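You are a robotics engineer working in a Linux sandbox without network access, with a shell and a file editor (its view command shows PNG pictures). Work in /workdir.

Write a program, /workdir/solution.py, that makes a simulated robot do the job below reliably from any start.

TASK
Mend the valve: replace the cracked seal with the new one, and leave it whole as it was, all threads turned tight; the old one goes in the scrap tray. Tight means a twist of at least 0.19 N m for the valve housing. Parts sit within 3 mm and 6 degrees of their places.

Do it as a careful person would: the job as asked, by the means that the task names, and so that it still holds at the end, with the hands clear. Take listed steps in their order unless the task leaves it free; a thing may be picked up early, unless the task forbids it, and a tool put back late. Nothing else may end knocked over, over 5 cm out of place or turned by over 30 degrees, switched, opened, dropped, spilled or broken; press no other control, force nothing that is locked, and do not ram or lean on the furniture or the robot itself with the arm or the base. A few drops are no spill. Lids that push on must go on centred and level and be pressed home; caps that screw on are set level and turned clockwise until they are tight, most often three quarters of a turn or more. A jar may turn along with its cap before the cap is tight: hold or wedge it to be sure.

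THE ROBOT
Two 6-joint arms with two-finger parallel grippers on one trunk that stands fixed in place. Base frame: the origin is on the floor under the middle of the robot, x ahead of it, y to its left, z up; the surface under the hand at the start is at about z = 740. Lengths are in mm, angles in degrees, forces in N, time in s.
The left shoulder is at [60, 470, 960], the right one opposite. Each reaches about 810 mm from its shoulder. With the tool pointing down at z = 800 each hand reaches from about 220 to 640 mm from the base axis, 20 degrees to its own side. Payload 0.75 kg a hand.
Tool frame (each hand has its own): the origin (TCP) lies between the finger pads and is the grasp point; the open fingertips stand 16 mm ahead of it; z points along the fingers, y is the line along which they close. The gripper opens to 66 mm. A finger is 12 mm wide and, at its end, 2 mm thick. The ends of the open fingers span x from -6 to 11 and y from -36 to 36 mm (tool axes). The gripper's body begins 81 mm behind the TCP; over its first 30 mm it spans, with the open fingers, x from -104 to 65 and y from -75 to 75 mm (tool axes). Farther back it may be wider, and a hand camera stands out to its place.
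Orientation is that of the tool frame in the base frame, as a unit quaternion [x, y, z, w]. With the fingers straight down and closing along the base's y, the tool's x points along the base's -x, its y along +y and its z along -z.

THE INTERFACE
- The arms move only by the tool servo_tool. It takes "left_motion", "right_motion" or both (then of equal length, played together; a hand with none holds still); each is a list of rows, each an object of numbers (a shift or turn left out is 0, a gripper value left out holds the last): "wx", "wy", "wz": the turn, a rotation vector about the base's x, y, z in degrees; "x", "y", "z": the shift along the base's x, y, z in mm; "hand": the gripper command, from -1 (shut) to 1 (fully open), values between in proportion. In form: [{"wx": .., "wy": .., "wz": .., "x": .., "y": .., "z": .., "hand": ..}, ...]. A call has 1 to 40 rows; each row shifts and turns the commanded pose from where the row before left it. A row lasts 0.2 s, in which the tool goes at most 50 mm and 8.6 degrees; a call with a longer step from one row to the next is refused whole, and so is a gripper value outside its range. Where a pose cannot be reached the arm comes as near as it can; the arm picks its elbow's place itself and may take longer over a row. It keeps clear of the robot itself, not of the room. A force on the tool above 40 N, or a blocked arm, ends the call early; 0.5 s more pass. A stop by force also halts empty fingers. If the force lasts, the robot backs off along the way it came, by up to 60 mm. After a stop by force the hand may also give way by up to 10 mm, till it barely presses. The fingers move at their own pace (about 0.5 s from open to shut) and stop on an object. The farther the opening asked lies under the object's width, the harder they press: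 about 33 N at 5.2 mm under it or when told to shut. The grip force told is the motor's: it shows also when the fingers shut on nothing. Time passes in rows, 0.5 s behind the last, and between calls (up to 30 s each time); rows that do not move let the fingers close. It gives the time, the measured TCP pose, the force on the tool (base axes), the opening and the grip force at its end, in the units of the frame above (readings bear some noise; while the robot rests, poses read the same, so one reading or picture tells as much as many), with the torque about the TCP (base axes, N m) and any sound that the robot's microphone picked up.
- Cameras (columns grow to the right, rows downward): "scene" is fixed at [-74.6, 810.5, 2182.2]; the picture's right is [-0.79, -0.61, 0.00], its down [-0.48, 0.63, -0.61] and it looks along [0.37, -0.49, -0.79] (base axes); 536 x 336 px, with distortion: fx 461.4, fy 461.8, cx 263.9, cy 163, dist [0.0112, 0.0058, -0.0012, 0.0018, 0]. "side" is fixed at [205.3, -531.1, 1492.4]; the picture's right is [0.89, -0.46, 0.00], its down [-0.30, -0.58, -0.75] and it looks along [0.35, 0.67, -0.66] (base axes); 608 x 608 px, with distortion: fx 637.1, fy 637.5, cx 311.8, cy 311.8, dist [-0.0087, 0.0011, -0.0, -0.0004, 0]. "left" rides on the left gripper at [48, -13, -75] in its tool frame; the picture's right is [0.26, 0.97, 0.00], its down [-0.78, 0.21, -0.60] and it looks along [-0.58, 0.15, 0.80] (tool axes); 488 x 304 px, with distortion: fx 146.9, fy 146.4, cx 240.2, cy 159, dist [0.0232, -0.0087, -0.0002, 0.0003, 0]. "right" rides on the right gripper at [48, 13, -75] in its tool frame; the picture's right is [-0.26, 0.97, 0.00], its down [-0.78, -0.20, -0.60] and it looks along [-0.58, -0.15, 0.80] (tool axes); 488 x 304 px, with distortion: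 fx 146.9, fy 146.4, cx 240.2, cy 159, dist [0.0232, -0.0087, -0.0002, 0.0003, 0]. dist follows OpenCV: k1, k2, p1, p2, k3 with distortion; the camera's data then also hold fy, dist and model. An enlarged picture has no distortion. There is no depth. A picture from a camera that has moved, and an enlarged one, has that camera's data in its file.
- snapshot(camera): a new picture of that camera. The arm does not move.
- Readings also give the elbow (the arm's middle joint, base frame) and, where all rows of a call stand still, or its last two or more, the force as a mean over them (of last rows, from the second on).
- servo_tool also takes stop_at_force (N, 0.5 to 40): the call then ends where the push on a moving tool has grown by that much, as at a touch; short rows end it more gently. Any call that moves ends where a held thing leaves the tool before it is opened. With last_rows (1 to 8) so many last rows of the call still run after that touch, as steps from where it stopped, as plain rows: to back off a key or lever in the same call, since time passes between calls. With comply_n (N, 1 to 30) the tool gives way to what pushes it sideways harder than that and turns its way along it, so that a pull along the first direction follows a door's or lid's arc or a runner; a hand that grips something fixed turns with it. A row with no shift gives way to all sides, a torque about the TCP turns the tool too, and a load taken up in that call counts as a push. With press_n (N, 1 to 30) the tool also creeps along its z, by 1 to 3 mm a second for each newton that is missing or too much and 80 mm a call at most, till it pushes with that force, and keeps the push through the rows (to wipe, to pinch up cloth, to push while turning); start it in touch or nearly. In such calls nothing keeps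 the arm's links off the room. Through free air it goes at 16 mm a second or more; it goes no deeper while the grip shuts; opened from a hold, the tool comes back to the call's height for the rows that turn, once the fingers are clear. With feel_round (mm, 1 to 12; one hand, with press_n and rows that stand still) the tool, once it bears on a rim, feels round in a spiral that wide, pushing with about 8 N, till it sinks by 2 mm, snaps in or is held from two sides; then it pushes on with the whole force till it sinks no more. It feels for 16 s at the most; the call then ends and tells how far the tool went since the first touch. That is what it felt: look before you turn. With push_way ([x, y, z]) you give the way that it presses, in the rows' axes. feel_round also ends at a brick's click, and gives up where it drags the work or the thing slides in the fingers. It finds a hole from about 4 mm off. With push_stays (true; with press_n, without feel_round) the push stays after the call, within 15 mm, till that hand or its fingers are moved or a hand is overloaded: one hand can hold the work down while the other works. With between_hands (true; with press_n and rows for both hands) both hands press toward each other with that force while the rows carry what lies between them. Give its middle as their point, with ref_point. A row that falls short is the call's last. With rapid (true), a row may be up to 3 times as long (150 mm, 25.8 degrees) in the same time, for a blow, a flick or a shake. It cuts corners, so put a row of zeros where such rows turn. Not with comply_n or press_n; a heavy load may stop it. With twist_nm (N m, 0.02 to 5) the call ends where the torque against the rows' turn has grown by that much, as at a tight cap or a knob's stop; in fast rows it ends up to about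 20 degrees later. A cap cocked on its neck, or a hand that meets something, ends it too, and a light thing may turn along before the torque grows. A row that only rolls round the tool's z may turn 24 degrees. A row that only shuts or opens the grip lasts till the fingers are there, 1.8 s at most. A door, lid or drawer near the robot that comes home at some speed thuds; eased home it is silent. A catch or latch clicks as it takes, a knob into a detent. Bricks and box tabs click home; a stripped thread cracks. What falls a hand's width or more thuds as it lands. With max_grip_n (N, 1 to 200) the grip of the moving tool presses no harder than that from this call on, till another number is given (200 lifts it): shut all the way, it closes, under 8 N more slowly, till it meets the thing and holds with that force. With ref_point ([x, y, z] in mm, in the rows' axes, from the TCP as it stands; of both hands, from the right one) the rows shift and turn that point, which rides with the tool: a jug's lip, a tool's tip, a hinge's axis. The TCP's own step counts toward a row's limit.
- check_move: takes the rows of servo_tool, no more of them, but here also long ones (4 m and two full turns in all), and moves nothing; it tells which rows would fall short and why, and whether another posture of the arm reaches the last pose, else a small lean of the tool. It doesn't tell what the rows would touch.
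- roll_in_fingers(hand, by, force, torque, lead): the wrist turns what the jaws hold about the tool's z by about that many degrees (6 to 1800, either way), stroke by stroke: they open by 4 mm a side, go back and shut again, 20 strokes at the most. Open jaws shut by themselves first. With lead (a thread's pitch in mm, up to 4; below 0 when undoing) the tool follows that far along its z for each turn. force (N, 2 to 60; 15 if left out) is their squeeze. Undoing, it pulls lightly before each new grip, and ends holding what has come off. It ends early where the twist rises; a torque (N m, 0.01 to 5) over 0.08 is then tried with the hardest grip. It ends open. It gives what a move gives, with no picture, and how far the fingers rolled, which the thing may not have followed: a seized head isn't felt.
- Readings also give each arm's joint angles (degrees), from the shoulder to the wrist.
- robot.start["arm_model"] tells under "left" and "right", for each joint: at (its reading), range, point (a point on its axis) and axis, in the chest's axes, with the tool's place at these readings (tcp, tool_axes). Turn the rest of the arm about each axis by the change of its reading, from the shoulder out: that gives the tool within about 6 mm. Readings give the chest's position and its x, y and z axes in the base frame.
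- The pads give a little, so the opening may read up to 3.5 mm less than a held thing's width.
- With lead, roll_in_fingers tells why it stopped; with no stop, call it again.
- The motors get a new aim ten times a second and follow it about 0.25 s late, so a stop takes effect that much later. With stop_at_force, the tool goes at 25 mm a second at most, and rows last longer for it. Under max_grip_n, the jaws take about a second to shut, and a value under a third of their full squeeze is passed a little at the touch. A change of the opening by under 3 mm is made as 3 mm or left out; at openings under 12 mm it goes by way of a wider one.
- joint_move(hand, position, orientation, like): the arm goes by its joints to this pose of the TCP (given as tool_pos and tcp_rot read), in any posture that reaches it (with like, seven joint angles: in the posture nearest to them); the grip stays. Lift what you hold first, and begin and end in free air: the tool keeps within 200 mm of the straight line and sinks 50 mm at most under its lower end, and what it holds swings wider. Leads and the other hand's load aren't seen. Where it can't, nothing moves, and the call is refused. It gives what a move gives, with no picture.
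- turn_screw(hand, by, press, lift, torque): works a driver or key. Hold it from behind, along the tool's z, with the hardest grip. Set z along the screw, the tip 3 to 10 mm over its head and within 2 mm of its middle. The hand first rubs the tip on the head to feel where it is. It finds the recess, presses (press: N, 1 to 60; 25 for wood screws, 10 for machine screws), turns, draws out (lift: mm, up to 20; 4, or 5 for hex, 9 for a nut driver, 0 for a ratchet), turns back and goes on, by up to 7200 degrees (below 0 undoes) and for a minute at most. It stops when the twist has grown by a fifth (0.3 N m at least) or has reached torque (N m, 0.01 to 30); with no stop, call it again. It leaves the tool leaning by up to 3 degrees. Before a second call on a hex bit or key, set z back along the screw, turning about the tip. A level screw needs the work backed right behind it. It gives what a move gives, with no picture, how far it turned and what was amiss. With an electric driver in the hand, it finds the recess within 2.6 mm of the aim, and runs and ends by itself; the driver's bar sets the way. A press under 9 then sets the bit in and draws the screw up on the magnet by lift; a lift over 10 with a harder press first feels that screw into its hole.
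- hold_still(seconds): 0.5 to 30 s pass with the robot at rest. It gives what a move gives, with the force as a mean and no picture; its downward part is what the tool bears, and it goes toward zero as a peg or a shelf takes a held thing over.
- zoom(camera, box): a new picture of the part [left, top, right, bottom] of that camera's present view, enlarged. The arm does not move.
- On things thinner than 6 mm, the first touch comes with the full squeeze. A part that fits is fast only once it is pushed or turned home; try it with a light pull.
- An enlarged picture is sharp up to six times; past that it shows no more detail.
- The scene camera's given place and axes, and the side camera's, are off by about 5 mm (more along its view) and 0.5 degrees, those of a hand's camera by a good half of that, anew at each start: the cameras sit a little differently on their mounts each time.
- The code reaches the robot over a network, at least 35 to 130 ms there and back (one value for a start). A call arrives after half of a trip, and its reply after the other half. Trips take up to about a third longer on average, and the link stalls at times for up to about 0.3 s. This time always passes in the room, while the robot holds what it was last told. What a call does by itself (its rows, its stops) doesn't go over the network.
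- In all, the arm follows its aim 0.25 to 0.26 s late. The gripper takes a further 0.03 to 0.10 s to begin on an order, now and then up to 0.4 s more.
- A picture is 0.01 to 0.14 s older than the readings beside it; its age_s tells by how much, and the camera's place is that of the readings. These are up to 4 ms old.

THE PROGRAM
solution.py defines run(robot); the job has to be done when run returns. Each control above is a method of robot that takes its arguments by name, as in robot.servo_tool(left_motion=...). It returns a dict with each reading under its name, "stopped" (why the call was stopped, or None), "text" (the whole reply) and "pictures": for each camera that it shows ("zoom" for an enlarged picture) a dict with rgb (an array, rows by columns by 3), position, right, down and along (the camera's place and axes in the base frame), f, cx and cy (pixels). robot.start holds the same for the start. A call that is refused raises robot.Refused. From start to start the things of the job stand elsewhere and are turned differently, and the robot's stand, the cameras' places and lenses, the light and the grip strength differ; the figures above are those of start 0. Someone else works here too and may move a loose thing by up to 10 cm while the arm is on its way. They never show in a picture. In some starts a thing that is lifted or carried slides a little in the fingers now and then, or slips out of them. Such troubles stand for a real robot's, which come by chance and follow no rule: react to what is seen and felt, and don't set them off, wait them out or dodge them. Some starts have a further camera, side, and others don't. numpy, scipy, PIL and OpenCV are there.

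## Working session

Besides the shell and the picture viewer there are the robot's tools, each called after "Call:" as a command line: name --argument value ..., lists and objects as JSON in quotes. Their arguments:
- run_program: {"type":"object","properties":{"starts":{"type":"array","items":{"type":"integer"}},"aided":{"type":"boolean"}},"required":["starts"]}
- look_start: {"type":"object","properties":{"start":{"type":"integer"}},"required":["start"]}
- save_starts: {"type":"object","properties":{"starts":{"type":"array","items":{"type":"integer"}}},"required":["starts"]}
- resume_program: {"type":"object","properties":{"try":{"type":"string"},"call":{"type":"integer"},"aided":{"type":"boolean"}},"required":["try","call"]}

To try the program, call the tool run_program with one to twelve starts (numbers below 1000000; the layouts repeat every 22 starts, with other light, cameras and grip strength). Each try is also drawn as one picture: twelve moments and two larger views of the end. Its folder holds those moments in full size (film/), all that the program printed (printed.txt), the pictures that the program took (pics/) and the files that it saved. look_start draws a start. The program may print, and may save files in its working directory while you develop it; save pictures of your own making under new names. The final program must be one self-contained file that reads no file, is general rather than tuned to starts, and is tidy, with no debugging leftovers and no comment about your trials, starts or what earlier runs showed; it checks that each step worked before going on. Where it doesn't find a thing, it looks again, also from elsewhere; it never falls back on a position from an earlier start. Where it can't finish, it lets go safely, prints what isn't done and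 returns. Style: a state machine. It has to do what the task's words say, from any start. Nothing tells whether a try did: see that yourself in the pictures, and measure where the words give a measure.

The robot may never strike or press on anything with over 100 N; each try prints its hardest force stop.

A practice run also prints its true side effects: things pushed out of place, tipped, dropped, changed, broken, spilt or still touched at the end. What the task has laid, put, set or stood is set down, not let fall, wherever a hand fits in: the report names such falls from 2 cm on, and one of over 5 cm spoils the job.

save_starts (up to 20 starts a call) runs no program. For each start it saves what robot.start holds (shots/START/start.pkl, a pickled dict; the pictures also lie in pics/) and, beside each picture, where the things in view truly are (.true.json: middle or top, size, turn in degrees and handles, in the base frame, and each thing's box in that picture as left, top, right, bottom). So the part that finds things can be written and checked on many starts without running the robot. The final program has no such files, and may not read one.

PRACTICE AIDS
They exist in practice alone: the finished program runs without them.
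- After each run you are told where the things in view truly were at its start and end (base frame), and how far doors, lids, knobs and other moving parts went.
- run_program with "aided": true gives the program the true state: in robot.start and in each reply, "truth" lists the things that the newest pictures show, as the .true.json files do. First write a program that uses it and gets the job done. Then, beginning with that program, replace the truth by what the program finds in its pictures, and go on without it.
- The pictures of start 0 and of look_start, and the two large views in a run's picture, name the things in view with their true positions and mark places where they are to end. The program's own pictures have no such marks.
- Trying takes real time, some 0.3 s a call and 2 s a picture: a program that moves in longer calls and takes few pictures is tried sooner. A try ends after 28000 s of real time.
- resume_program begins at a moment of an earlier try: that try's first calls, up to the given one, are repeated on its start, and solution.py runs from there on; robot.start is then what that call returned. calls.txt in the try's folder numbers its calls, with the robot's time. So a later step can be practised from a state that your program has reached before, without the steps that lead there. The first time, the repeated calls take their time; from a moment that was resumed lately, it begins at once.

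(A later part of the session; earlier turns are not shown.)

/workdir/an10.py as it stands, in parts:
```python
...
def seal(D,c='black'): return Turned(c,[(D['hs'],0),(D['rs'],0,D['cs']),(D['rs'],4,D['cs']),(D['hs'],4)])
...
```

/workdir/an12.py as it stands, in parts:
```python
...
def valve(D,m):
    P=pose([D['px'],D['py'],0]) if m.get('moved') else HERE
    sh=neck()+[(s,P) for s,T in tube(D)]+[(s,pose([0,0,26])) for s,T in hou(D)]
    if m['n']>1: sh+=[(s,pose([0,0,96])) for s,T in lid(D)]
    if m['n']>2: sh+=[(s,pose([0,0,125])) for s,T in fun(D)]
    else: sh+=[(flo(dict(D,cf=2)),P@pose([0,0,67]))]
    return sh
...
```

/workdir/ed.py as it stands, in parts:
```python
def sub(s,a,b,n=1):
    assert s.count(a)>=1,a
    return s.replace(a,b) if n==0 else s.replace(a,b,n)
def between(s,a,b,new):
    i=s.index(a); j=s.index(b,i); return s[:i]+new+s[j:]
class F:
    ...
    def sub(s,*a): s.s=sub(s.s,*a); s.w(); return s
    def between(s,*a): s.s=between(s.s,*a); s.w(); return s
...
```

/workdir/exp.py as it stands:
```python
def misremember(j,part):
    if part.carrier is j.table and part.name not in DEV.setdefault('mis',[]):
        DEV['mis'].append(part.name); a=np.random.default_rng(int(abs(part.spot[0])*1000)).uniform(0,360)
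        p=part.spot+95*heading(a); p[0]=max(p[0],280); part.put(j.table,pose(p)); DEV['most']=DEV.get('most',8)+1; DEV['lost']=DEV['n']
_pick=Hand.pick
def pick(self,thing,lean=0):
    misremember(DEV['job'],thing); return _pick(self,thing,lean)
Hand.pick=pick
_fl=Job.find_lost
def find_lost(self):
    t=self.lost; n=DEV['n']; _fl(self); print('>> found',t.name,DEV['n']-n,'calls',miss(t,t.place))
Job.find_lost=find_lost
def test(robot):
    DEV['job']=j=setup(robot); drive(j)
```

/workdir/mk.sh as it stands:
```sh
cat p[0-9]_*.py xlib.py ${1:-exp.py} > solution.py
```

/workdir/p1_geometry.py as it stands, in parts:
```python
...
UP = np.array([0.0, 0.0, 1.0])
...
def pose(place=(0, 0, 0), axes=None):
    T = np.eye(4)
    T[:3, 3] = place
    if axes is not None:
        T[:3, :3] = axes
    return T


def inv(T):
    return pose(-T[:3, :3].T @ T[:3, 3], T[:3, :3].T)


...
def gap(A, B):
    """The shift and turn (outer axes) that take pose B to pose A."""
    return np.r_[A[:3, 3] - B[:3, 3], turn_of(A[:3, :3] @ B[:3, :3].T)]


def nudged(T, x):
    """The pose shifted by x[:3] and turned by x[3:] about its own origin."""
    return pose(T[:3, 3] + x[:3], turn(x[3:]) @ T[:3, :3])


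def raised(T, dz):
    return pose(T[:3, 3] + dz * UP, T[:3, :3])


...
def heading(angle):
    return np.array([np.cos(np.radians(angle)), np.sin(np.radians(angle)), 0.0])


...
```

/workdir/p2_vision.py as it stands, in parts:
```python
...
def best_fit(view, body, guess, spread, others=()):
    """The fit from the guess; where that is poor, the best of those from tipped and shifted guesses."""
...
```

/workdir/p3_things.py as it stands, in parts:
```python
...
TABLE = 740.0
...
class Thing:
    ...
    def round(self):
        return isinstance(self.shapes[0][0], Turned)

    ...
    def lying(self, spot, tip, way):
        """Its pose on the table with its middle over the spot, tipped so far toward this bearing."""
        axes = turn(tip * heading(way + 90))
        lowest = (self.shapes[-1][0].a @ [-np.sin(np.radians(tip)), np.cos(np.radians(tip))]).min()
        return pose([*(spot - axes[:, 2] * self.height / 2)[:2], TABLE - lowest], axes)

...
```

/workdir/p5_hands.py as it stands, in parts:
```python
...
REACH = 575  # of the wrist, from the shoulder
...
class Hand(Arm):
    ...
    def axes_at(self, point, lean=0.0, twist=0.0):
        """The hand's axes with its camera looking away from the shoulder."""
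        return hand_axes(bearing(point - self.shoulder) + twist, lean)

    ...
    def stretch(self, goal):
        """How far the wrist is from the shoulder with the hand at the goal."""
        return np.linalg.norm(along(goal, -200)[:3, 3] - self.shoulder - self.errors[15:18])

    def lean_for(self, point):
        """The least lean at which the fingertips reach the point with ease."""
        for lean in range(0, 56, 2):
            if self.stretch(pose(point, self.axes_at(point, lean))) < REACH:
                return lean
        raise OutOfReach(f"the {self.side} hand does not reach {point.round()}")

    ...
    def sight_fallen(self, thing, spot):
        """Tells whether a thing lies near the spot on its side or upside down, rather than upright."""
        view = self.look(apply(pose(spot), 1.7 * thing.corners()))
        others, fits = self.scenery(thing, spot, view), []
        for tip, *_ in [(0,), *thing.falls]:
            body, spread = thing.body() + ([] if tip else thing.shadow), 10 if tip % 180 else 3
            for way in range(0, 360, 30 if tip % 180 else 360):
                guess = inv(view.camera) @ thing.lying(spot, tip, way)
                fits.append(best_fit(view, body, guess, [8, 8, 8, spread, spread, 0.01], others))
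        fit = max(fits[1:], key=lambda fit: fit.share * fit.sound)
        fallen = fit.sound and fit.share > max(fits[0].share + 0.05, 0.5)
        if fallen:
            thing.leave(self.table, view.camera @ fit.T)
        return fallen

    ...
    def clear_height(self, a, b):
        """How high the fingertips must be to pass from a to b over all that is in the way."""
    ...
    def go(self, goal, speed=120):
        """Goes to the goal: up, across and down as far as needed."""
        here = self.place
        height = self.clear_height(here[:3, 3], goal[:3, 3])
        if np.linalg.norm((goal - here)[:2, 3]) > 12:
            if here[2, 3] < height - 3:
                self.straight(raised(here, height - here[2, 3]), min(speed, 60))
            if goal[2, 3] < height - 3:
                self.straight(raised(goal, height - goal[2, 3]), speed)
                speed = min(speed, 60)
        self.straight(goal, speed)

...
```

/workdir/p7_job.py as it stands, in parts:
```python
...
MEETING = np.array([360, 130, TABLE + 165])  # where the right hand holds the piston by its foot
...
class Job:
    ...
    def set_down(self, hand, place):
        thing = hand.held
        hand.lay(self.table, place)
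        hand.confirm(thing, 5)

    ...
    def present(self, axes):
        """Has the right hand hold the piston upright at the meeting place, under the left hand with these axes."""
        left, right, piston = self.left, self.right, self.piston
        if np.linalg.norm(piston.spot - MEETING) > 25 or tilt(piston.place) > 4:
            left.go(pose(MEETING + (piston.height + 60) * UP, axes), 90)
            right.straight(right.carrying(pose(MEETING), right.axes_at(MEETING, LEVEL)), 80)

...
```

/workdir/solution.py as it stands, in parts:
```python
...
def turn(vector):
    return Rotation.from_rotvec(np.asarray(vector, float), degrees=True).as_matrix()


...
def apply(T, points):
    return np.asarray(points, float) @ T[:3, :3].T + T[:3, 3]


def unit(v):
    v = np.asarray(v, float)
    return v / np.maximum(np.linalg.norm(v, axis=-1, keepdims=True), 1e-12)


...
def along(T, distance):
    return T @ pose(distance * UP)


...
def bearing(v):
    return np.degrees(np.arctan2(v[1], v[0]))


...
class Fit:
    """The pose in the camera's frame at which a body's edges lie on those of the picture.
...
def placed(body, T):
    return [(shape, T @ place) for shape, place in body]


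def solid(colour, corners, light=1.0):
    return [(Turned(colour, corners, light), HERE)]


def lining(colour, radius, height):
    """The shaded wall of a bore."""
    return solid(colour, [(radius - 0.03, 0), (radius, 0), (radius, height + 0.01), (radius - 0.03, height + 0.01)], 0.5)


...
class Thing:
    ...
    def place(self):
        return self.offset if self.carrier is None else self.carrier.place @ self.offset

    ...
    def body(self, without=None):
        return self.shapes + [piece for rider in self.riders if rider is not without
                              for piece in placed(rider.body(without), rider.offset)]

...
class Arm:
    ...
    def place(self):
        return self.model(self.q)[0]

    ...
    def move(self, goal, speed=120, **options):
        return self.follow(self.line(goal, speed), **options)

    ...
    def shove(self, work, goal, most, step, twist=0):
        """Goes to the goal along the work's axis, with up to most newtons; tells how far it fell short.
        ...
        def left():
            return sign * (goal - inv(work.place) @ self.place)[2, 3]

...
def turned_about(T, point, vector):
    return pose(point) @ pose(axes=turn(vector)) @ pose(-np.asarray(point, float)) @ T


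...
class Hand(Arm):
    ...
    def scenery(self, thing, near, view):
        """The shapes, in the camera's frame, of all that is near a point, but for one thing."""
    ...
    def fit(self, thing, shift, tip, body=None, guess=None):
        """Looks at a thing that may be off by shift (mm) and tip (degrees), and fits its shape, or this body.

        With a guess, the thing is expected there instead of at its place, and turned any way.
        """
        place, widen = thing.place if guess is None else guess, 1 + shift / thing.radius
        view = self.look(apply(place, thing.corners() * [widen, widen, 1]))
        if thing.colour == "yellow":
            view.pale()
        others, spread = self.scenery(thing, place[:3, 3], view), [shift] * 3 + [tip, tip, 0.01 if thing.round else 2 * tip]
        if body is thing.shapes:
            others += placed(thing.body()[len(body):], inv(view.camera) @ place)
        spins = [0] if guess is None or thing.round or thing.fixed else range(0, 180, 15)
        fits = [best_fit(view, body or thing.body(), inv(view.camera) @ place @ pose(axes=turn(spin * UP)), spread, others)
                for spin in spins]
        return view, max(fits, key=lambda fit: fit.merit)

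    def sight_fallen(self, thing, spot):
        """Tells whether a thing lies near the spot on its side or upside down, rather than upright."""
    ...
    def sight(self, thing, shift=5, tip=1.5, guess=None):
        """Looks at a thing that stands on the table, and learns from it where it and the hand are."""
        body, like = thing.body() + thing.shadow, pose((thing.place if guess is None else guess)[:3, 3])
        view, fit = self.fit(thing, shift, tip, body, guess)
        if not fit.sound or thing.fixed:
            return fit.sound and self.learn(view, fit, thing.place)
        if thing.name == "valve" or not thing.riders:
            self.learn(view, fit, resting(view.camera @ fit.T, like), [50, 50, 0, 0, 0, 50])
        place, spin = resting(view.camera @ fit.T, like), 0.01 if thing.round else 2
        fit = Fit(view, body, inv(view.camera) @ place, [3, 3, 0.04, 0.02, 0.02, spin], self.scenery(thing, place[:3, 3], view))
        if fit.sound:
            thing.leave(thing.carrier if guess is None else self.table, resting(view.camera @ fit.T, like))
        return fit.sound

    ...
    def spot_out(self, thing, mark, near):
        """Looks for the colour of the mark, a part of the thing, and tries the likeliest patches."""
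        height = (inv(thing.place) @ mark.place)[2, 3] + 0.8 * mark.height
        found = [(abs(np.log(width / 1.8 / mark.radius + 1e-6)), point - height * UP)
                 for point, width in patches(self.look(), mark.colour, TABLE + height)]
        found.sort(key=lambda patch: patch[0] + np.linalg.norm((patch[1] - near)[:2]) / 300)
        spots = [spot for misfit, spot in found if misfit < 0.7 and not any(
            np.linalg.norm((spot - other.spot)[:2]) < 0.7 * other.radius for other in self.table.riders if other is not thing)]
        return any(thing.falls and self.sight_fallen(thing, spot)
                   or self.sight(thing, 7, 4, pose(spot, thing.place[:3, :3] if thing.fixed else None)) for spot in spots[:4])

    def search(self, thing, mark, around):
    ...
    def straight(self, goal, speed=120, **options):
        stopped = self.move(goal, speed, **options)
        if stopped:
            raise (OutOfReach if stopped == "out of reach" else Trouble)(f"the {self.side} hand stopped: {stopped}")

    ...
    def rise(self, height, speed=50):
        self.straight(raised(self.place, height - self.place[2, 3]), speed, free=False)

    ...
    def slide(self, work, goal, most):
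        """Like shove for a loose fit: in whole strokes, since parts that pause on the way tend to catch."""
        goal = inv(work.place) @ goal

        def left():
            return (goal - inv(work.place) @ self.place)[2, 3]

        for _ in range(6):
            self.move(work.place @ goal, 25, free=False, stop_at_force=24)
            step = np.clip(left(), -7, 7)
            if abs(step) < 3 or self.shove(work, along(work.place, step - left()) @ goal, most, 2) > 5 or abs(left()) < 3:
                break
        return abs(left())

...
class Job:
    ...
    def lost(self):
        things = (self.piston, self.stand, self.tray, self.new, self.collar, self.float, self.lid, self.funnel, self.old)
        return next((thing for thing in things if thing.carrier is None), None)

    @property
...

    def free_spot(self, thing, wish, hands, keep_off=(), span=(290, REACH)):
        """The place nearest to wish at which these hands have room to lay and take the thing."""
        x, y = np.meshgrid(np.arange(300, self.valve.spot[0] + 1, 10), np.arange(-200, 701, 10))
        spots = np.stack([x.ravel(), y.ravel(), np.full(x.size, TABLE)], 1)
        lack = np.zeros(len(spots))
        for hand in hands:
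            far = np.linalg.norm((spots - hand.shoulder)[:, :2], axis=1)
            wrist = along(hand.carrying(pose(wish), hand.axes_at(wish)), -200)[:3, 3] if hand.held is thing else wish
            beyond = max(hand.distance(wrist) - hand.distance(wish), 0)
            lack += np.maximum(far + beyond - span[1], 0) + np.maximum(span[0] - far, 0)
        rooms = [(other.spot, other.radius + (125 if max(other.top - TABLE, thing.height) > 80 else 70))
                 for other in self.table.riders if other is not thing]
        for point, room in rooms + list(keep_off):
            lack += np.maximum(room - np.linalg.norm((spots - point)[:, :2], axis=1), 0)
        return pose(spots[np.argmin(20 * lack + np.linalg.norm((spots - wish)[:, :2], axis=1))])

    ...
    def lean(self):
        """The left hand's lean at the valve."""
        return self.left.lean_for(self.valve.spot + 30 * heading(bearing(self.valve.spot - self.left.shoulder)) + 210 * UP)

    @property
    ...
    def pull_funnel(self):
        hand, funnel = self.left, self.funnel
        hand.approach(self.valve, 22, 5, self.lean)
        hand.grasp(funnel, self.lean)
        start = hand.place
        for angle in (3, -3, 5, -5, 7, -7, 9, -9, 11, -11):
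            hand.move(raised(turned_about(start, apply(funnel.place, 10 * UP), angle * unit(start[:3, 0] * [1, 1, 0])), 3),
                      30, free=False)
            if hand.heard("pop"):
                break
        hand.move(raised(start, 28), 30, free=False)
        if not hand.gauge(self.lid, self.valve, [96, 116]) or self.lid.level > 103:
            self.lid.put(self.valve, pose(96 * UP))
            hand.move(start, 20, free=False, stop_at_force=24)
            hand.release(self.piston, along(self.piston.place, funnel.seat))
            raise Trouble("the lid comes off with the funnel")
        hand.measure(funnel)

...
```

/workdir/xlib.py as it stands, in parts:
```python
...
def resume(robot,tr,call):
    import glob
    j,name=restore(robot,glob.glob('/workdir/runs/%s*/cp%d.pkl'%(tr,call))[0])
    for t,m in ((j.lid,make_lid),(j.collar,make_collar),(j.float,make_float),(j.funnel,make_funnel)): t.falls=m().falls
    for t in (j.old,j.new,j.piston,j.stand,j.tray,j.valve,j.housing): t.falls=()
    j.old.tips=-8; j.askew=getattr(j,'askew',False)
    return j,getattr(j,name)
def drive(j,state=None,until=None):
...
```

View /workdir/pics/c.png

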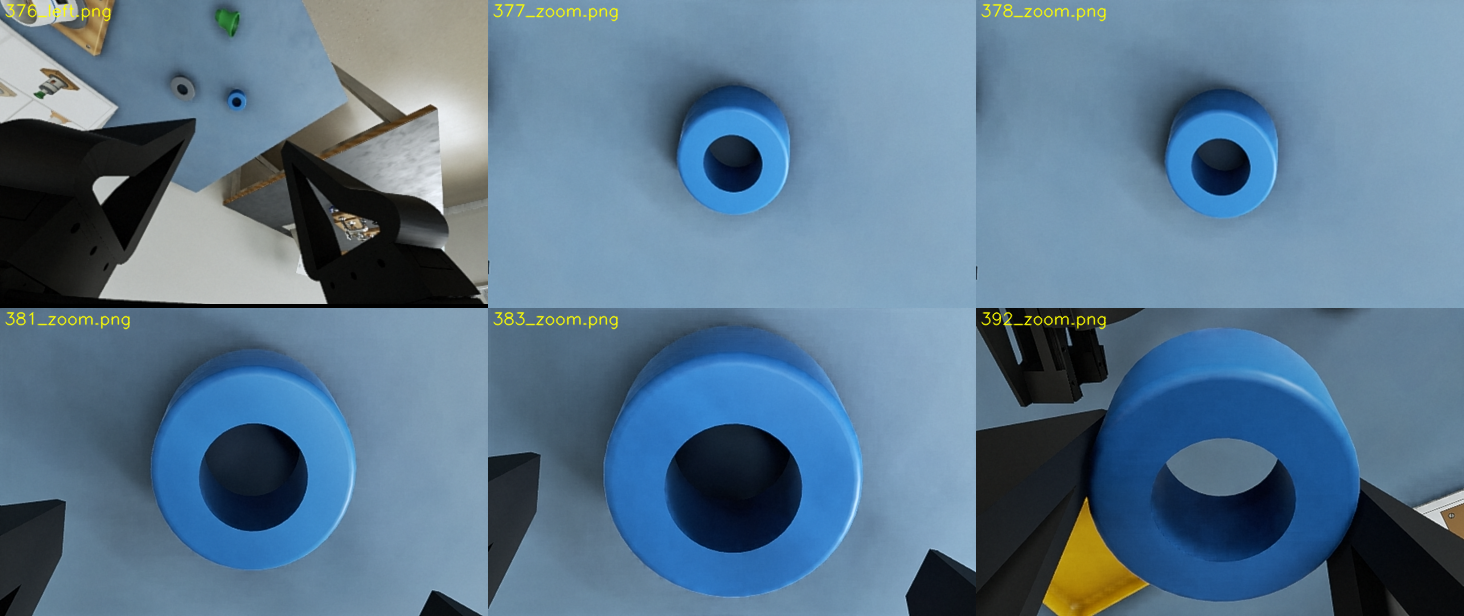

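```bash
cd /workdir; mkdir -p old/v097; cp p[0-9]_* old/v097/; python3 - <<'E'
from ed import *
f=F(5)
f.sub('''            for way in range(0, 360, 30 if tip % 180 else 360):
                guess = inv(view.camera) @ thing.lying(spot, tip, way)
                fits.append(best_fit(view, body, guess, [8, 8, 8, spread, spread, 0.01], others))
        fit = max(fits[1:], key=lambda fit: fit.share * fit.sound)
''','''            for way in range(0, 360, 30 if tip % 180 else 360):
                guess = thing.lying(spot, tip, way)
                fit = best_fit(view, body, inv(view.camera) @ guess, [8, 8, 8, spread, spread, 0.01], others)
                if not tip or abs((view.camera @ fit.T - guess)[2, 3]) < 10:
                    fits.append(fit)
        fit = max(fits, key=lambda fit: fit.share * fit.sound)
''')
f.sub('''        """Goes to the goal: up, across and down as far as needed."""
        here = self.place
        height = self.clear_height(here[:3, 3], goal[:3, 3])
        if np.linalg.norm((goal - here)[:2, 3]) > 12:
''','''        """Goes to the goal: up, across and down as far as needed; in two legs where that height is out of reach."""
        here = self.place
        height, far = self.clear_height(here[:3, 3], goal[:3, 3]), np.linalg.norm((goal - here)[:2, 3])
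        if far > 100 and any(self.stretch(raised(T, height - T[2, 3])) > REACH + 10 for T in (here, goal) if T[2, 3] < height - 3):
            half = nudged(here, gap(goal, here) / 2)
            self.go(raised(half, max(self.clear_height(half[:3, 3], half[:3, 3]) - half[2, 3], 0)), speed)
            return self.go(goal, speed)
        if far > 12:
''')
E
cat ed.py; grep -n "^==" runs/097_start96/full.txt | sed -n 17,24p;  grep -n "^==" runs/097_start98/full.txt | sed -n 14,18p
```

```text
def sub(s,a,b,n=1):
    assert s.count(a)>=1,a
    return s.replace(a,b) if n==0 else s.replace(a,b,n)
def between(s,a,b,new):
    i=s.index(a); j=s.index(b,i); return s[:i]+new+s[j:]
class F:
    def __init__(s,n):
        import glob; s.p=glob.glob('/workdir/p%d_*.py'%n)[0] if isinstance(n,int) else n; s.s=open(s.p).read()
    def sub(s,*a): s.s=sub(s.s,*a); s.w(); return s
    def between(s,*a): s.s=between(s.s,*a); s.w(); return s
    def w(s): open(s.p,'w').write(s.s)
76:== thread_collar call 258 t 619.3
79:== recover call 261 t 631.8
80:== find_lost call 264 t 638.3
84:== thread_collar call 269 t 651.2
93:== thread_float call 333 t 769.8
95:== recover call 333 t 769.8
96:== thread_float call 336 t 774.6
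98:== recover call 336 t 774.6
58:== strip call 164 t 439.4
63:== pass_old_seal call 195 t 488.4
66:== start_seal call 205 t 515.2
74:== thread_collar call 255 t 595.4
76:== recover call 255 t 595.4
```

```bash
cd /workdir; cp exp.py exp_mis.py; python3 - <<'E'
s=open('exp_mis.py').read()
s=s[:s.index('def test')]+'''def test(robot):
    t=robot.start['t']
    if abs(t-774.6)<2:
        j,st=resume(robot,'097_start96',336); DEV['job']=j; DEV['mis']=['float','collar']; drive(j,st,'take_stack')
    elif abs(t-651.2)<2:
        j,st=resume(robot,'097_start96',269); DEV['job']=j; DEV['mis']=['float','collar']
        h=j.left; h.pick(j.collar); spot=np.r_[(h.shoulder+600*heading(22))[:2],TABLE]; print('>> far',spot,[ (o.name,o.spot.round()) for o in j.table.riders])
        lean=h.lean_for(spot+45*UP); ax=h.axes_at; h.axes_at=lambda p,lean=0,twist=0: ax(p,lean,twist)
        spot=np.r_[(h.shoulder+575*heading(27))[:2],TABLE]
        j.set_down(h,pose(spot)); del h.axes_at; j.present(h.axes_at(MEETING)); drive(j,st,'thread_float')
    else:
        j,st=resume(robot,'097_start99',518); DEV['job']=j; DEV['mis']=['funnel']; drive(j,st,'press_funnel')
'''
open('exp.py','w').write(s)
E
sh mk.sh
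```

```text
(no output)
```

Call:
resume_program --try "097_start96" --call 336 --aided true

```text
start 96: the program ran to its end; ended at 902 s after 46 calls; force stops 0; side effects: fv piston is still touched; picture: runs/098_start96/film.png
truly, at the start (base frame, mm): valve piston middle [570.0, 310.0, 822.0], turned -90.0 degrees; new seal middle [420.0, 139.0, 762.0], turned -113.0 degrees; valve housing middle [570.0, 310.0, 804.0], turned -90.0 degrees; housing lid middle [570.0, 310.0, 845.0], turned -90.0 degrees; overflow funnel middle [570.0, 310.0, 884.0], turned -90.0 degrees; scrap top [570.0, -180.0, 744.0], turned -90.0 degrees; seal stand middle [420.0, 139.0, 753.0], turned -113.0 degrees; scrap tray middle [570.0, -180.0, 752.0], turned -90.0 degrees
truly, at the end (base frame, mm): valve piston middle [363.0, 130.0, 958.0], turned -125.0 degrees; new seal middle [364.0, 130.0, 925.0], turned -120.0 degrees; backing collar middle [364.0, 130.0, 935.0], turned -145.0 degrees; valve float middle [363.0, 130.0, 955.0], turned -145.0 degrees; valve housing middle [570.0, 310.0, 804.0], turned -90.0 degrees; housing lid middle [462.0, 508.0, 749.0], turned -89.0 degrees; overflow funnel middle [423.0, 589.0, 759.0], turned -54.0 degrees; cracked seal middle [332.0, -4.0, 742.0], turned -164.0 degrees; scrap top [570.0, -180.0, 744.0], turned -90.0 degrees; seal stand middle [420.0, 139.0, 753.0], turned -113.0 degrees; scrap tray middle [570.0, -180.0, 752.0], turned -90.0 degrees; leaflet middle [781.0, 262.0, 873.0], turned -77.0 degrees
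>> found float 7 calls err [0.2 3.  0. ] tilt 0.0/0
== take_stack call 382 t 901.6
END ok
```

Call:
resume_program --try "097_start96" --call 269 --aided true

```text
start 96: the program ran to its end; ended at 694 s after 24 calls; force stops 0; side effects: none; picture: runs/099_start96/film.png
truly, at the start (base frame, mm): valve piston middle [570.0, 310.0, 822.0], turned -90.0 degrees; new seal middle [420.0, 139.0, 762.0], turned -113.0 degrees; valve housing middle [570.0, 310.0, 804.0], turned -90.0 degrees; housing lid middle [570.0, 310.0, 845.0], turned -90.0 degrees; overflow funnel middle [570.0, 310.0, 884.0], turned -90.0 degrees; scrap top [570.0, -180.0, 744.0], turned -90.0 degrees; seal stand middle [420.0, 139.0, 753.0], turned -113.0 degrees; scrap tray middle [570.0, -180.0, 752.0], turned -90.0 degrees
truly, at the end (base frame, mm): valve piston middle [598.0, -328.0, 760.0], turned -110.0 degrees; new seal middle [634.0, -325.0, 764.0], turned -105.0 degrees; backing collar middle [343.0, 550.0, 748.0], turned -80.0 degrees; valve float middle [513.0, 599.0, 752.0], turned -80.0 degrees; valve housing middle [570.0, 310.0, 804.0], turned -90.0 degrees; housing lid middle [462.0, 508.0, 749.0], turned -89.0 degrees; overflow funnel middle [423.0, 589.0, 759.0], turned -54.0 degrees; cracked seal middle [332.0, -4.0, 742.0], turned -164.0 degrees; scrap top [570.0, -180.0, 744.0], turned -90.0 degrees; scrap tray middle [570.0, -180.0, 752.0], turned -90.0 degrees
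>> found funnel 4 calls err [-45.6  34.4   0. ] tilt 0.0/0
TROUBLE fit_funnel call 523 row 1 steps farther than a row can; nothing moved ['put_on_tube', 'fetch', 'pick']
TROUBLE recover call 525 row 1 steps farther than a row can; nothing moved ['turn_right_down', 'straight', 'move']
TROUBLE recover call 527 row 1 steps farther than a row can; nothing moved ['turn_right_down', 'straight', 'move']
TROUBLE recover call 529 row 1 steps farther than a row can; nothing moved ['turn_right_down', 'straight', 'move']
TROUBLE recover call 531 row 1 steps farther than a row can; nothing moved ['turn_right_down', 'straight', 'move']
TROUBLE recover call 533 row 1 steps farther than a row can; nothing moved ['turn_right_down', 'straight', 'move']
TROUBLE recover call 535 row 1 steps farther than a row can; nothing moved ['turn_right_down', 'straight', 'move']
TROUBLE recover call 537 row 1 steps farther than a row can; nothing moved ['turn_right_down', 'straight', 'move']
TROUBLE recover call 539 row 1 steps farther than a row can; nothing moved ['turn_right_down', 'straight', 'move']
== give_up
END Refused('row 1 steps farther than a row can; nothing moved')[('drive', 1913), ('recover', 1746), ('turn_right_down', 1424), ('straight', 1093), ('move', 831), ('follow', 807), ('send', 792), ('call', 937), ('call', 673), ('g', 1846), ('call', 67), ('_answer', 53)]
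```

Call:
resume_program --try "097_start99" --call 518 --aided true

```text
start 99: the program ran to its end; ended at 1180 s after 44 calls; force stops 0; side effects: none; picture: runs/100_start99/film.png
truly, at the start (base frame, mm): valve piston middle [520.0, 310.0, 822.0], turned -90.0 degrees; new seal middle [523.0, 87.0, 762.0], turned -66.0 degrees; valve housing middle [520.0, 310.0, 804.0], turned -90.0 degrees; housing lid middle [520.0, 310.0, 845.0], turned -90.0 degrees; overflow funnel middle [520.0, 310.0, 884.0], turned -90.0 degrees; scrap top [520.0, -180.0, 744.0], turned -90.0 degrees; scrap tray middle [520.0, -180.0, 752.0], turned -90.0 degrees
truly, at the end (base frame, mm): valve piston middle [520.0, 310.0, 822.0], turned -95.0 degrees; new seal middle [520.0, 310.0, 789.0], turned -53.0 degrees; valve float middle [520.0, 310.0, 819.0], turned -114.0 degrees; valve housing middle [520.0, 310.0, 804.0], turned -90.0 degrees; housing lid middle [520.0, 310.0, 845.0], turned -114.0 degrees; overflow funnel middle [520.0, 310.0, 885.0], turned -88.0 degrees; cracked seal middle [357.0, -11.0, 742.0], turned -143.0 degrees; scrap top [520.0, -180.0, 744.0], turned -90.0 degrees; seal stand middle [523.0, 87.0, 753.0], turned -66.0 degrees; leaflet middle [760.0, 149.0, 873.0], turned -104.0 degrees; scrap tray middle [520.0, -180.0, 752.0], turned -90.0 degrees
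>> found funnel 4 calls err [0.2 7.3 0. ] tilt 0.0/0
== press_funnel call 562 t 1179.8
END ok
```

```bash
cd /workdir; sed -n 266,272p runs/097_start96/calls.txt | cut -c1-80; grep -n "def go" -A18 p5_hands.py; python3 - <<'E'
s=open('exp_mis.py').read()
s=s[:s.index('def test')]+'''def test(robot):
    j,st=resume(robot,'097_start96',269); DEV['job']=j; DEV['mis']=['float','collar']
    h=j.left; h.pick(j.collar)
    spot=np.r_[(h.shoulder+575*heading(27))[:2],TABLE]; print('>> far',spot,[ (o.name,o.spot.round()) for o in j.table.riders])
    j.set_down(h,pose(spot)); j.present(h.axes_at(MEETING)); drive(j,st,'thread_float')
'''
open('exp.py','w').write(s)
E
sh mk.sh
```

```text
266 651.2 s servo_tool
267 651.3 s snapshot
268 651.5 s zoom
269 666.3 s zoom
270 670.9 s servo_tool
271 671.1 s zoom
272 673.2 s servo_tool
201:    def go(self, goal, speed=120):
202-        """Goes to the goal: up, across and down as far as needed; in two legs where that height is out of reach."""
203-        here = self.place
204-        height, far = self.clear_height(here[:3, 3], goal[:3, 3]), np.linalg.norm((goal - here)[:2, 3])
205-        if far > 100 and any(self.stretch(raised(T, height - T[2, 3])) > REACH + 10 for T in (here, goal) if T[2, 3] < height - 3):
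206-            half = nudged(here, gap(goal, here) / 2)
207-            self.go(raised(half, max(self.clear_height(half[:3, 3], half[:3, 3]) - half[2, 3], 0)), speed)
208-            return self.go(goal, speed)
209-        if far > 12:
210-            if here[2, 3] < height - 3:
211-                self.straight(raised(here, height - here[2, 3]), min(speed, 60))
212-            if goal[2, 3] < height - 3:
213-                self.straight(raised(goal, height - goal[2, 3]), speed)
214-                speed = min(speed, 60)
215-        self.straight(goal, speed)
216-
217-    def rise(self, height, speed=50):
218-        self.straight(raised(self.place, height - self.place[2, 3]), speed, free=False)
219-
```

Call:
resume_program --try "097_start96" --call 269 --aided true

```text
start 96: the program ran to its end; ended at 828 s after 82 calls; force stops 0; side effects: fv piston is still touched; picture: runs/101_start96/film.png
truly, at the start (base frame, mm): valve piston middle [570.0, 310.0, 822.0], turned -90.0 degrees; new seal middle [420.0, 139.0, 762.0], turned -113.0 degrees; valve housing middle [570.0, 310.0, 804.0], turned -90.0 degrees; housing lid middle [570.0, 310.0, 845.0], turned -90.0 degrees; overflow funnel middle [570.0, 310.0, 884.0], turned -90.0 degrees; scrap top [570.0, -180.0, 744.0], turned -90.0 degrees; seal stand middle [420.0, 139.0, 753.0], turned -113.0 degrees; scrap tray middle [570.0, -180.0, 752.0], turned -90.0 degrees
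truly, at the end (base frame, mm): valve piston middle [361.0, 128.0, 955.0], turned -124.0 degrees; new seal middle [362.0, 127.0, 923.0], turned -120.0 degrees; backing collar middle [362.0, 128.0, 933.0], turned -145.0 degrees; valve float middle [513.0, 599.0, 752.0], turned -80.0 degrees; valve housing middle [570.0, 310.0, 804.0], turned -90.0 degrees; housing lid middle [462.0, 508.0, 749.0], turned -89.0 degrees; overflow funnel middle [423.0, 589.0, 759.0], turned -54.0 degrees; cracked seal middle [332.0, -4.0, 742.0], turned -164.0 degrees; scrap top [570.0, -180.0, 744.0], turned -90.0 degrees; seal stand middle [420.0, 139.0, 753.0], turned -113.0 degrees; scrap tray middle [570.0, -180.0, 752.0], turned -90.0 degrees; leaflet middle [781.0, 262.0, 873.0], turned -77.0 degrees
>> far [572.43 731.04 740.  ] [('valve', array([569., 312., 740.])), ('stand', array([419., 141., 740.])), ('scrap tray', array([ 587., -194.,  740.])), ('funnel', array([421., 592., 740.])), ('lid', array([461., 510., 7
== thread_float call 351 t 827.2
END ok
```

```bash
cd /workdir; cat p[0-9]_*.py p8_run.txt > final.py; awk 'length>120{print FILENAME":"FNR": "length}' p[0-9]_*.py p8_run.txt; python3 -m pyflakes final.py 2>&1 | head; python3 - <<'E'
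import ast,re,collections
s=open('final.py').read(); t=ast.parse(s)
names=set()
for n in ast.walk(t):
    if isinstance(n,(ast.FunctionDef,ast.ClassDef)): names.add(n.name)
    elif isinstance(n,ast.Name) and isinstance(n.ctx,ast.Store): names.add(n.id)
    elif isinstance(n,ast.Attribute) and isinstance(n.ctx,ast.Store): names.add(n.attr)
    elif isinstance(n,ast.arg): names.add(n.arg)
loads=collections.Counter()
for n in ast.walk(t):
    if isinstance(n,ast.Name) and isinstance(n.ctx,ast.Load): loads[n.id]+=1
    elif isinstance(n,ast.Attribute) and isinstance(n.ctx,ast.Load): loads[n.attr]+=1
print('unused',[n for n in names if not loads[n]])
for f in ast.walk(t):
    if isinstance(f,ast.FunctionDef):
        st={n.id for n in ast.walk(f) if isinstance(n,ast.Name) and isinstance(n.ctx,ast.Store)}|{a.arg for a in f.args.args}
        ld={n.id for n in ast.walk(f) if isinstance(n,ast.Name) and isinstance(n.ctx,ast.Load)}
        u=st-ld-{'_','self'}
        if u: print(f.name,u)
E
grep -n "#" final.py | grep -v "^.*# ----" | cut -c1-170; head -5 final.py; grep -n -E "surprise|\.marks|\.good" final.py
```

```text
p3_things.py:33: 121
p5_hands.py:86: 124
p5_hands.py:90: 123
p5_hands.py:120: 128
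p5_hands.py:140: 127
p5_hands.py:142: 126
p5_hands.py:205: 131
p5_hands.py:236: 122
p7_job.py:63: 121
p7_job.py:70: 121
p7_job.py:101: 123
p7_job.py:309: 123
python3.13: No module named pyflakes
unused ['marks', 'run', '_']
84:GROUNDS = ("table", "white")  # what may show behind the things
374:# The least and the most hue, saturation and brightness of each colour, with the table's set to what it should be.
379:BENCH = np.array([[200, -600], [720, 800]])  # the corners of the part of the table that the hands can use
410:# The hand's frame is the tool's, moved to the middle between the fingertips.
685:    # The true pose.
734:    # Looking.
762:    # Moving.
909:REACH = 575  # of the wrist, from the shoulder
910:PALM = 88.7  # behind the fingertips
911:HAND_BODY = [(45, 0), (65, 35), (120, 85)]  # radius, and the height over the fingertips at which it begins
972:    # Seeing.
1090:    # Moving.
1146:    # Taking and laying.
1234:LEFT_FRONT, MIDDLE, RIGHT_FRONT = (np.array([500, y, TABLE]) for y in (280, 20, -220))  # where to look first
1236:MEETING = np.array([360, 130, TABLE + 165])  # where the right hand holds the piston by its foot
1237:ASIDE = np.array([520, -330, TABLE + 190])  # where it waits with it
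1238:RIGHT_TURNING = np.array([500, -160, TABLE + 220])  # where its wrist has room to turn over
1240:LEVEL = 105  # the lean at which the fingers pass under the seal
1241:LOOSELY_ON = 99.5  # the lid or funnel is ready to be pressed when it sits this low
1243:TIGHT = 0.45  # N m: the twist asked for, with room for the wrist's friction
1264:        self.askew = False  # whether the last pull at a ring has failed
1297:    # Helpers.
1500:    # The states.
1595:        # At its seat the seal can be held only by the very fingertips, so it is taken anew a little higher.
1739:    # The states that deal with troubles.
from collections import Counter

import cv2
import numpy as np
from scipy.linalg import block_diag
346:            self.good = there & (np.abs(t - J @ dx) < 1.2 * blur)
347:            self.share, self.count = self.good.mean(), self.good.sum()
348:            self.marks = uv + n * (J @ dx)[:, None]
726:        self.surprise = news @ weight @ news
727:        if self.surprise > 60:
```

```bash
cd /workdir; python3 - <<'E'
from ed import *
F(1).sub('from collections import Counter','''"""Mends the flush valve: takes it apart, changes the seal, builds it up again and scraps the cracked seal.

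The hand cameras fit models of the parts, and the same fits teach each arm where its hand truly is.
The right hand holds the piston by its foot while the left one strips and dresses it.
"""

from collections import Counter''')
F(2).sub('''            self.good = there & (np.abs(t - J @ dx) < 1.2 * blur)
            self.share, self.count = self.good.mean(), self.good.sum()
            self.marks = uv + n * (J @ dx)[:, None]
''','''            good = there & (np.abs(t - J @ dx) < 1.2 * blur)
            self.share, self.count = good.mean(), good.sum()
''')
F(4).sub('''        self.surprise = news @ weight @ news
        if self.surprise > 60:
''','''        if news @ weight @ news > 60:
''')
F(3).sub('''    return solid(colour, [(radius - 0.03, 0), (radius, 0), (radius, height + 0.01), (radius - 0.03, height + 0.01)], 0.5)
''','''    inner, top = radius - 0.03, height + 0.01
    return solid(colour, [(inner, 0), (radius, 0), (radius, top), (inner, top)], 0.5)
''')
f=F(5)
f.sub('''        others, spread = self.scenery(thing, place[:3, 3], view), [shift] * 3 + [tip, tip, 0.01 if thing.round else 2 * tip]
        if body is thing.shapes:
            others += placed(thing.body()[len(body):], inv(view.camera) @ place)
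        spins = [0] if guess is None or thing.round or thing.fixed else range(0, 180, 15)
        fits = [best_fit(view, body or thing.body(), inv(view.camera) @ place @ pose(axes=turn(spin * UP)), spread, others)
                for spin in spins]
''','''        others, expected = self.scenery(thing, place[:3, 3], view), inv(view.camera) @ place
        if body is thing.shapes:
            others += placed(thing.body()[len(body):], expected)
        spread = [shift] * 3 + [tip, tip, 0.01 if thing.round else 2 * tip]
        spins = [0] if guess is None or thing.round or thing.fixed else range(0, 180, 15)
        fits = [best_fit(view, body or thing.body(), expected @ pose(axes=turn(spin * UP)), spread, others)
                for spin in spins]
''')
f.sub('''        fit = Fit(view, body, inv(view.camera) @ place, [3, 3, 0.04, 0.02, 0.02, spin], self.scenery(thing, place[:3, 3], view))
''','''        others = self.scenery(thing, place[:3, 3], view)
        fit = Fit(view, body, inv(view.camera) @ place, [3, 3, 0.04, 0.02, 0.02, spin], others)
''')
f.sub('''        spots = [spot for misfit, spot in found if misfit < 0.7 and not any(
            np.linalg.norm((spot - other.spot)[:2]) < 0.7 * other.radius for other in self.table.riders if other is not thing)]
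        return any(thing.falls and self.sight_fallen(thing, spot)
                   or self.sight(thing, 7, 4, pose(spot, thing.place[:3, :3] if thing.fixed else None)) for spot in spots[:4])
''','''        others = [other for other in self.table.riders if other is not thing]
        spots = [spot for misfit, spot in found if misfit < 0.7
                 and all(np.linalg.norm((spot - other.spot)[:2]) >= 0.7 * other.radius for other in others)]
        axes = thing.place[:3, :3] if thing.fixed else None
        return any(thing.falls and self.sight_fallen(thing, spot) or self.sight(thing, 7, 4, pose(spot, axes))
                   for spot in spots[:4])
''')
f.between('''        height, far = self.clear_height''','''    def rise(''','''        height, far = self.clear_height(here[:3, 3], goal[:3, 3]), np.linalg.norm((goal - here)[:2, 3])
        up, over = (raised(T, height - T[2, 3]) if far > 12 and T[2, 3] < height - 3 else None for T in (here, goal))
        if far > 100 and any(self.stretch(T) > REACH + 10 for T in (up, over) if T is not None):
            half = nudged(here, gap(goal, here) / 2)
            self.go(raised(half, max(self.clear_height(half[:3, 3], half[:3, 3]) - half[2, 3], 0)), speed)
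            return self.go(goal, speed)
        if up is not None:
            self.straight(up, min(speed, 60))
        if over is not None:
            self.straight(over, speed)
        self.straight(goal, speed if over is None else min(speed, 60))

''')
f.sub('''            if abs(step) < 3 or self.shove(work, along(work.place, step - left()) @ goal, most, 2) > 5 or abs(left()) < 3:
                break
''','''            if abs(step) < 3:
                break
            if self.shove(work, along(work.place, step - left()) @ goal, most, 2) > 5 or abs(left()) < 3:
                break
''')
f=F(7)
f.sub('''        things = (self.piston, self.stand, self.tray, self.new, self.collar, self.float, self.lid, self.funnel, self.old)
''','''        things = (self.piston, self.stand, self.tray, self.new, self.collar, self.float, self.lid, self.funnel,
                  self.old)
''')
f.sub('''    def free_spot(self, thing, wish, hands, keep_off=(), span=(290, REACH)):
        """The place nearest to wish at which these hands have room to lay and take the thing."""
        x, y = np.meshgrid(np.arange(300, self.valve.spot[0] + 1, 10), np.arange(-200, 701, 10))
''','''    def free_spot(self, thing, wish, hands, keep_off=(), span=(290, REACH)):
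        """The place nearest to wish at which these hands have room to lay and take the thing."""
        x, y = np.meshgrid(np.arange(300, self.valve.spot[0] + 1, 10), np.arange(-200, 701, 10))
''')
f.sub('''        return self.left.lean_for(self.valve.spot + 30 * heading(bearing(self.valve.spot - self.left.shoulder)) + 210 * UP)
''','''        spot = self.valve.spot
        return self.left.lean_for(spot + 30 * heading(bearing(spot - self.left.shoulder)) + 210 * UP)
''')
f.sub('''        start = hand.place
        for angle in (3, -3, 5, -5, 7, -7, 9, -9, 11, -11):
            hand.move(raised(turned_about(start, apply(funnel.place, 10 * UP), angle * unit(start[:3, 0] * [1, 1, 0])), 3),
                      30, free=False)
''','''        start = hand.place
        hinge = unit(start[:3, 0] * [1, 1, 0])
        for angle in (3, -3, 5, -5, 7, -7, 9, -9, 11, -11):
            hand.move(raised(turned_about(start, apply(funnel.place, 10 * UP), angle * hinge), 3), 30, free=False)
''')
E
awk 'length>120{print FILENAME":"FNR": "$0}' p[0-9]_*.py p8_run.txt
cat > mk.sh <<'E'
cat p[0-9]_*.py xlib.py exp.py | sed -e 's/^            self.share, self.count = good.mean(), good.sum()$/&; self.good = good; self.marks = uv + n * (J @ dx)[:, None]/' -e 's/^        if news @ weight @ news > 60:$/        self.surprise = news @ weight @ news\n&/' > solution.py
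E
echo 'cat p[0-9]_*.py p8_run.txt > solution.py' > fin.sh
```

```text
p7_job.py:63:                   self.press_funnel if funnel_on else self.fit_funnel, self.tighten_housing, self.scrap_seal, self.leave)
```

```bash
cd /workdir; python3 - <<'E'
from ed import *
F(7).sub('''                  self.press_funnel if funnel_on else self.fit_funnel, self.tighten_housing, self.scrap_seal, self.leave)
''','''                  self.press_funnel if funnel_on else self.fit_funnel,
                  self.tighten_housing, self.scrap_seal, self.leave)
''')
E
sh fin.sh; python3 -c "import solution; print(solution.run)"; wc solution.py; grep -n -E "open\(|pickle|truth|import " solution.py; mkdir -p old/v102; cp p[0-9]_* p8_run.txt solution.py old/v102/
```

```text
<function run at 0x7f92f0902c00>
 1865 10667 88421 solution.py
7:from collections import Counter
9:import cv2
10:import numpy as np
11:from scipy.linalg import block_diag
12:from scipy.spatial import ConvexHull
13:from scipy.spatial.transform import Rotation
cp: warning: source file 'p8_run.txt' specified more than once
```

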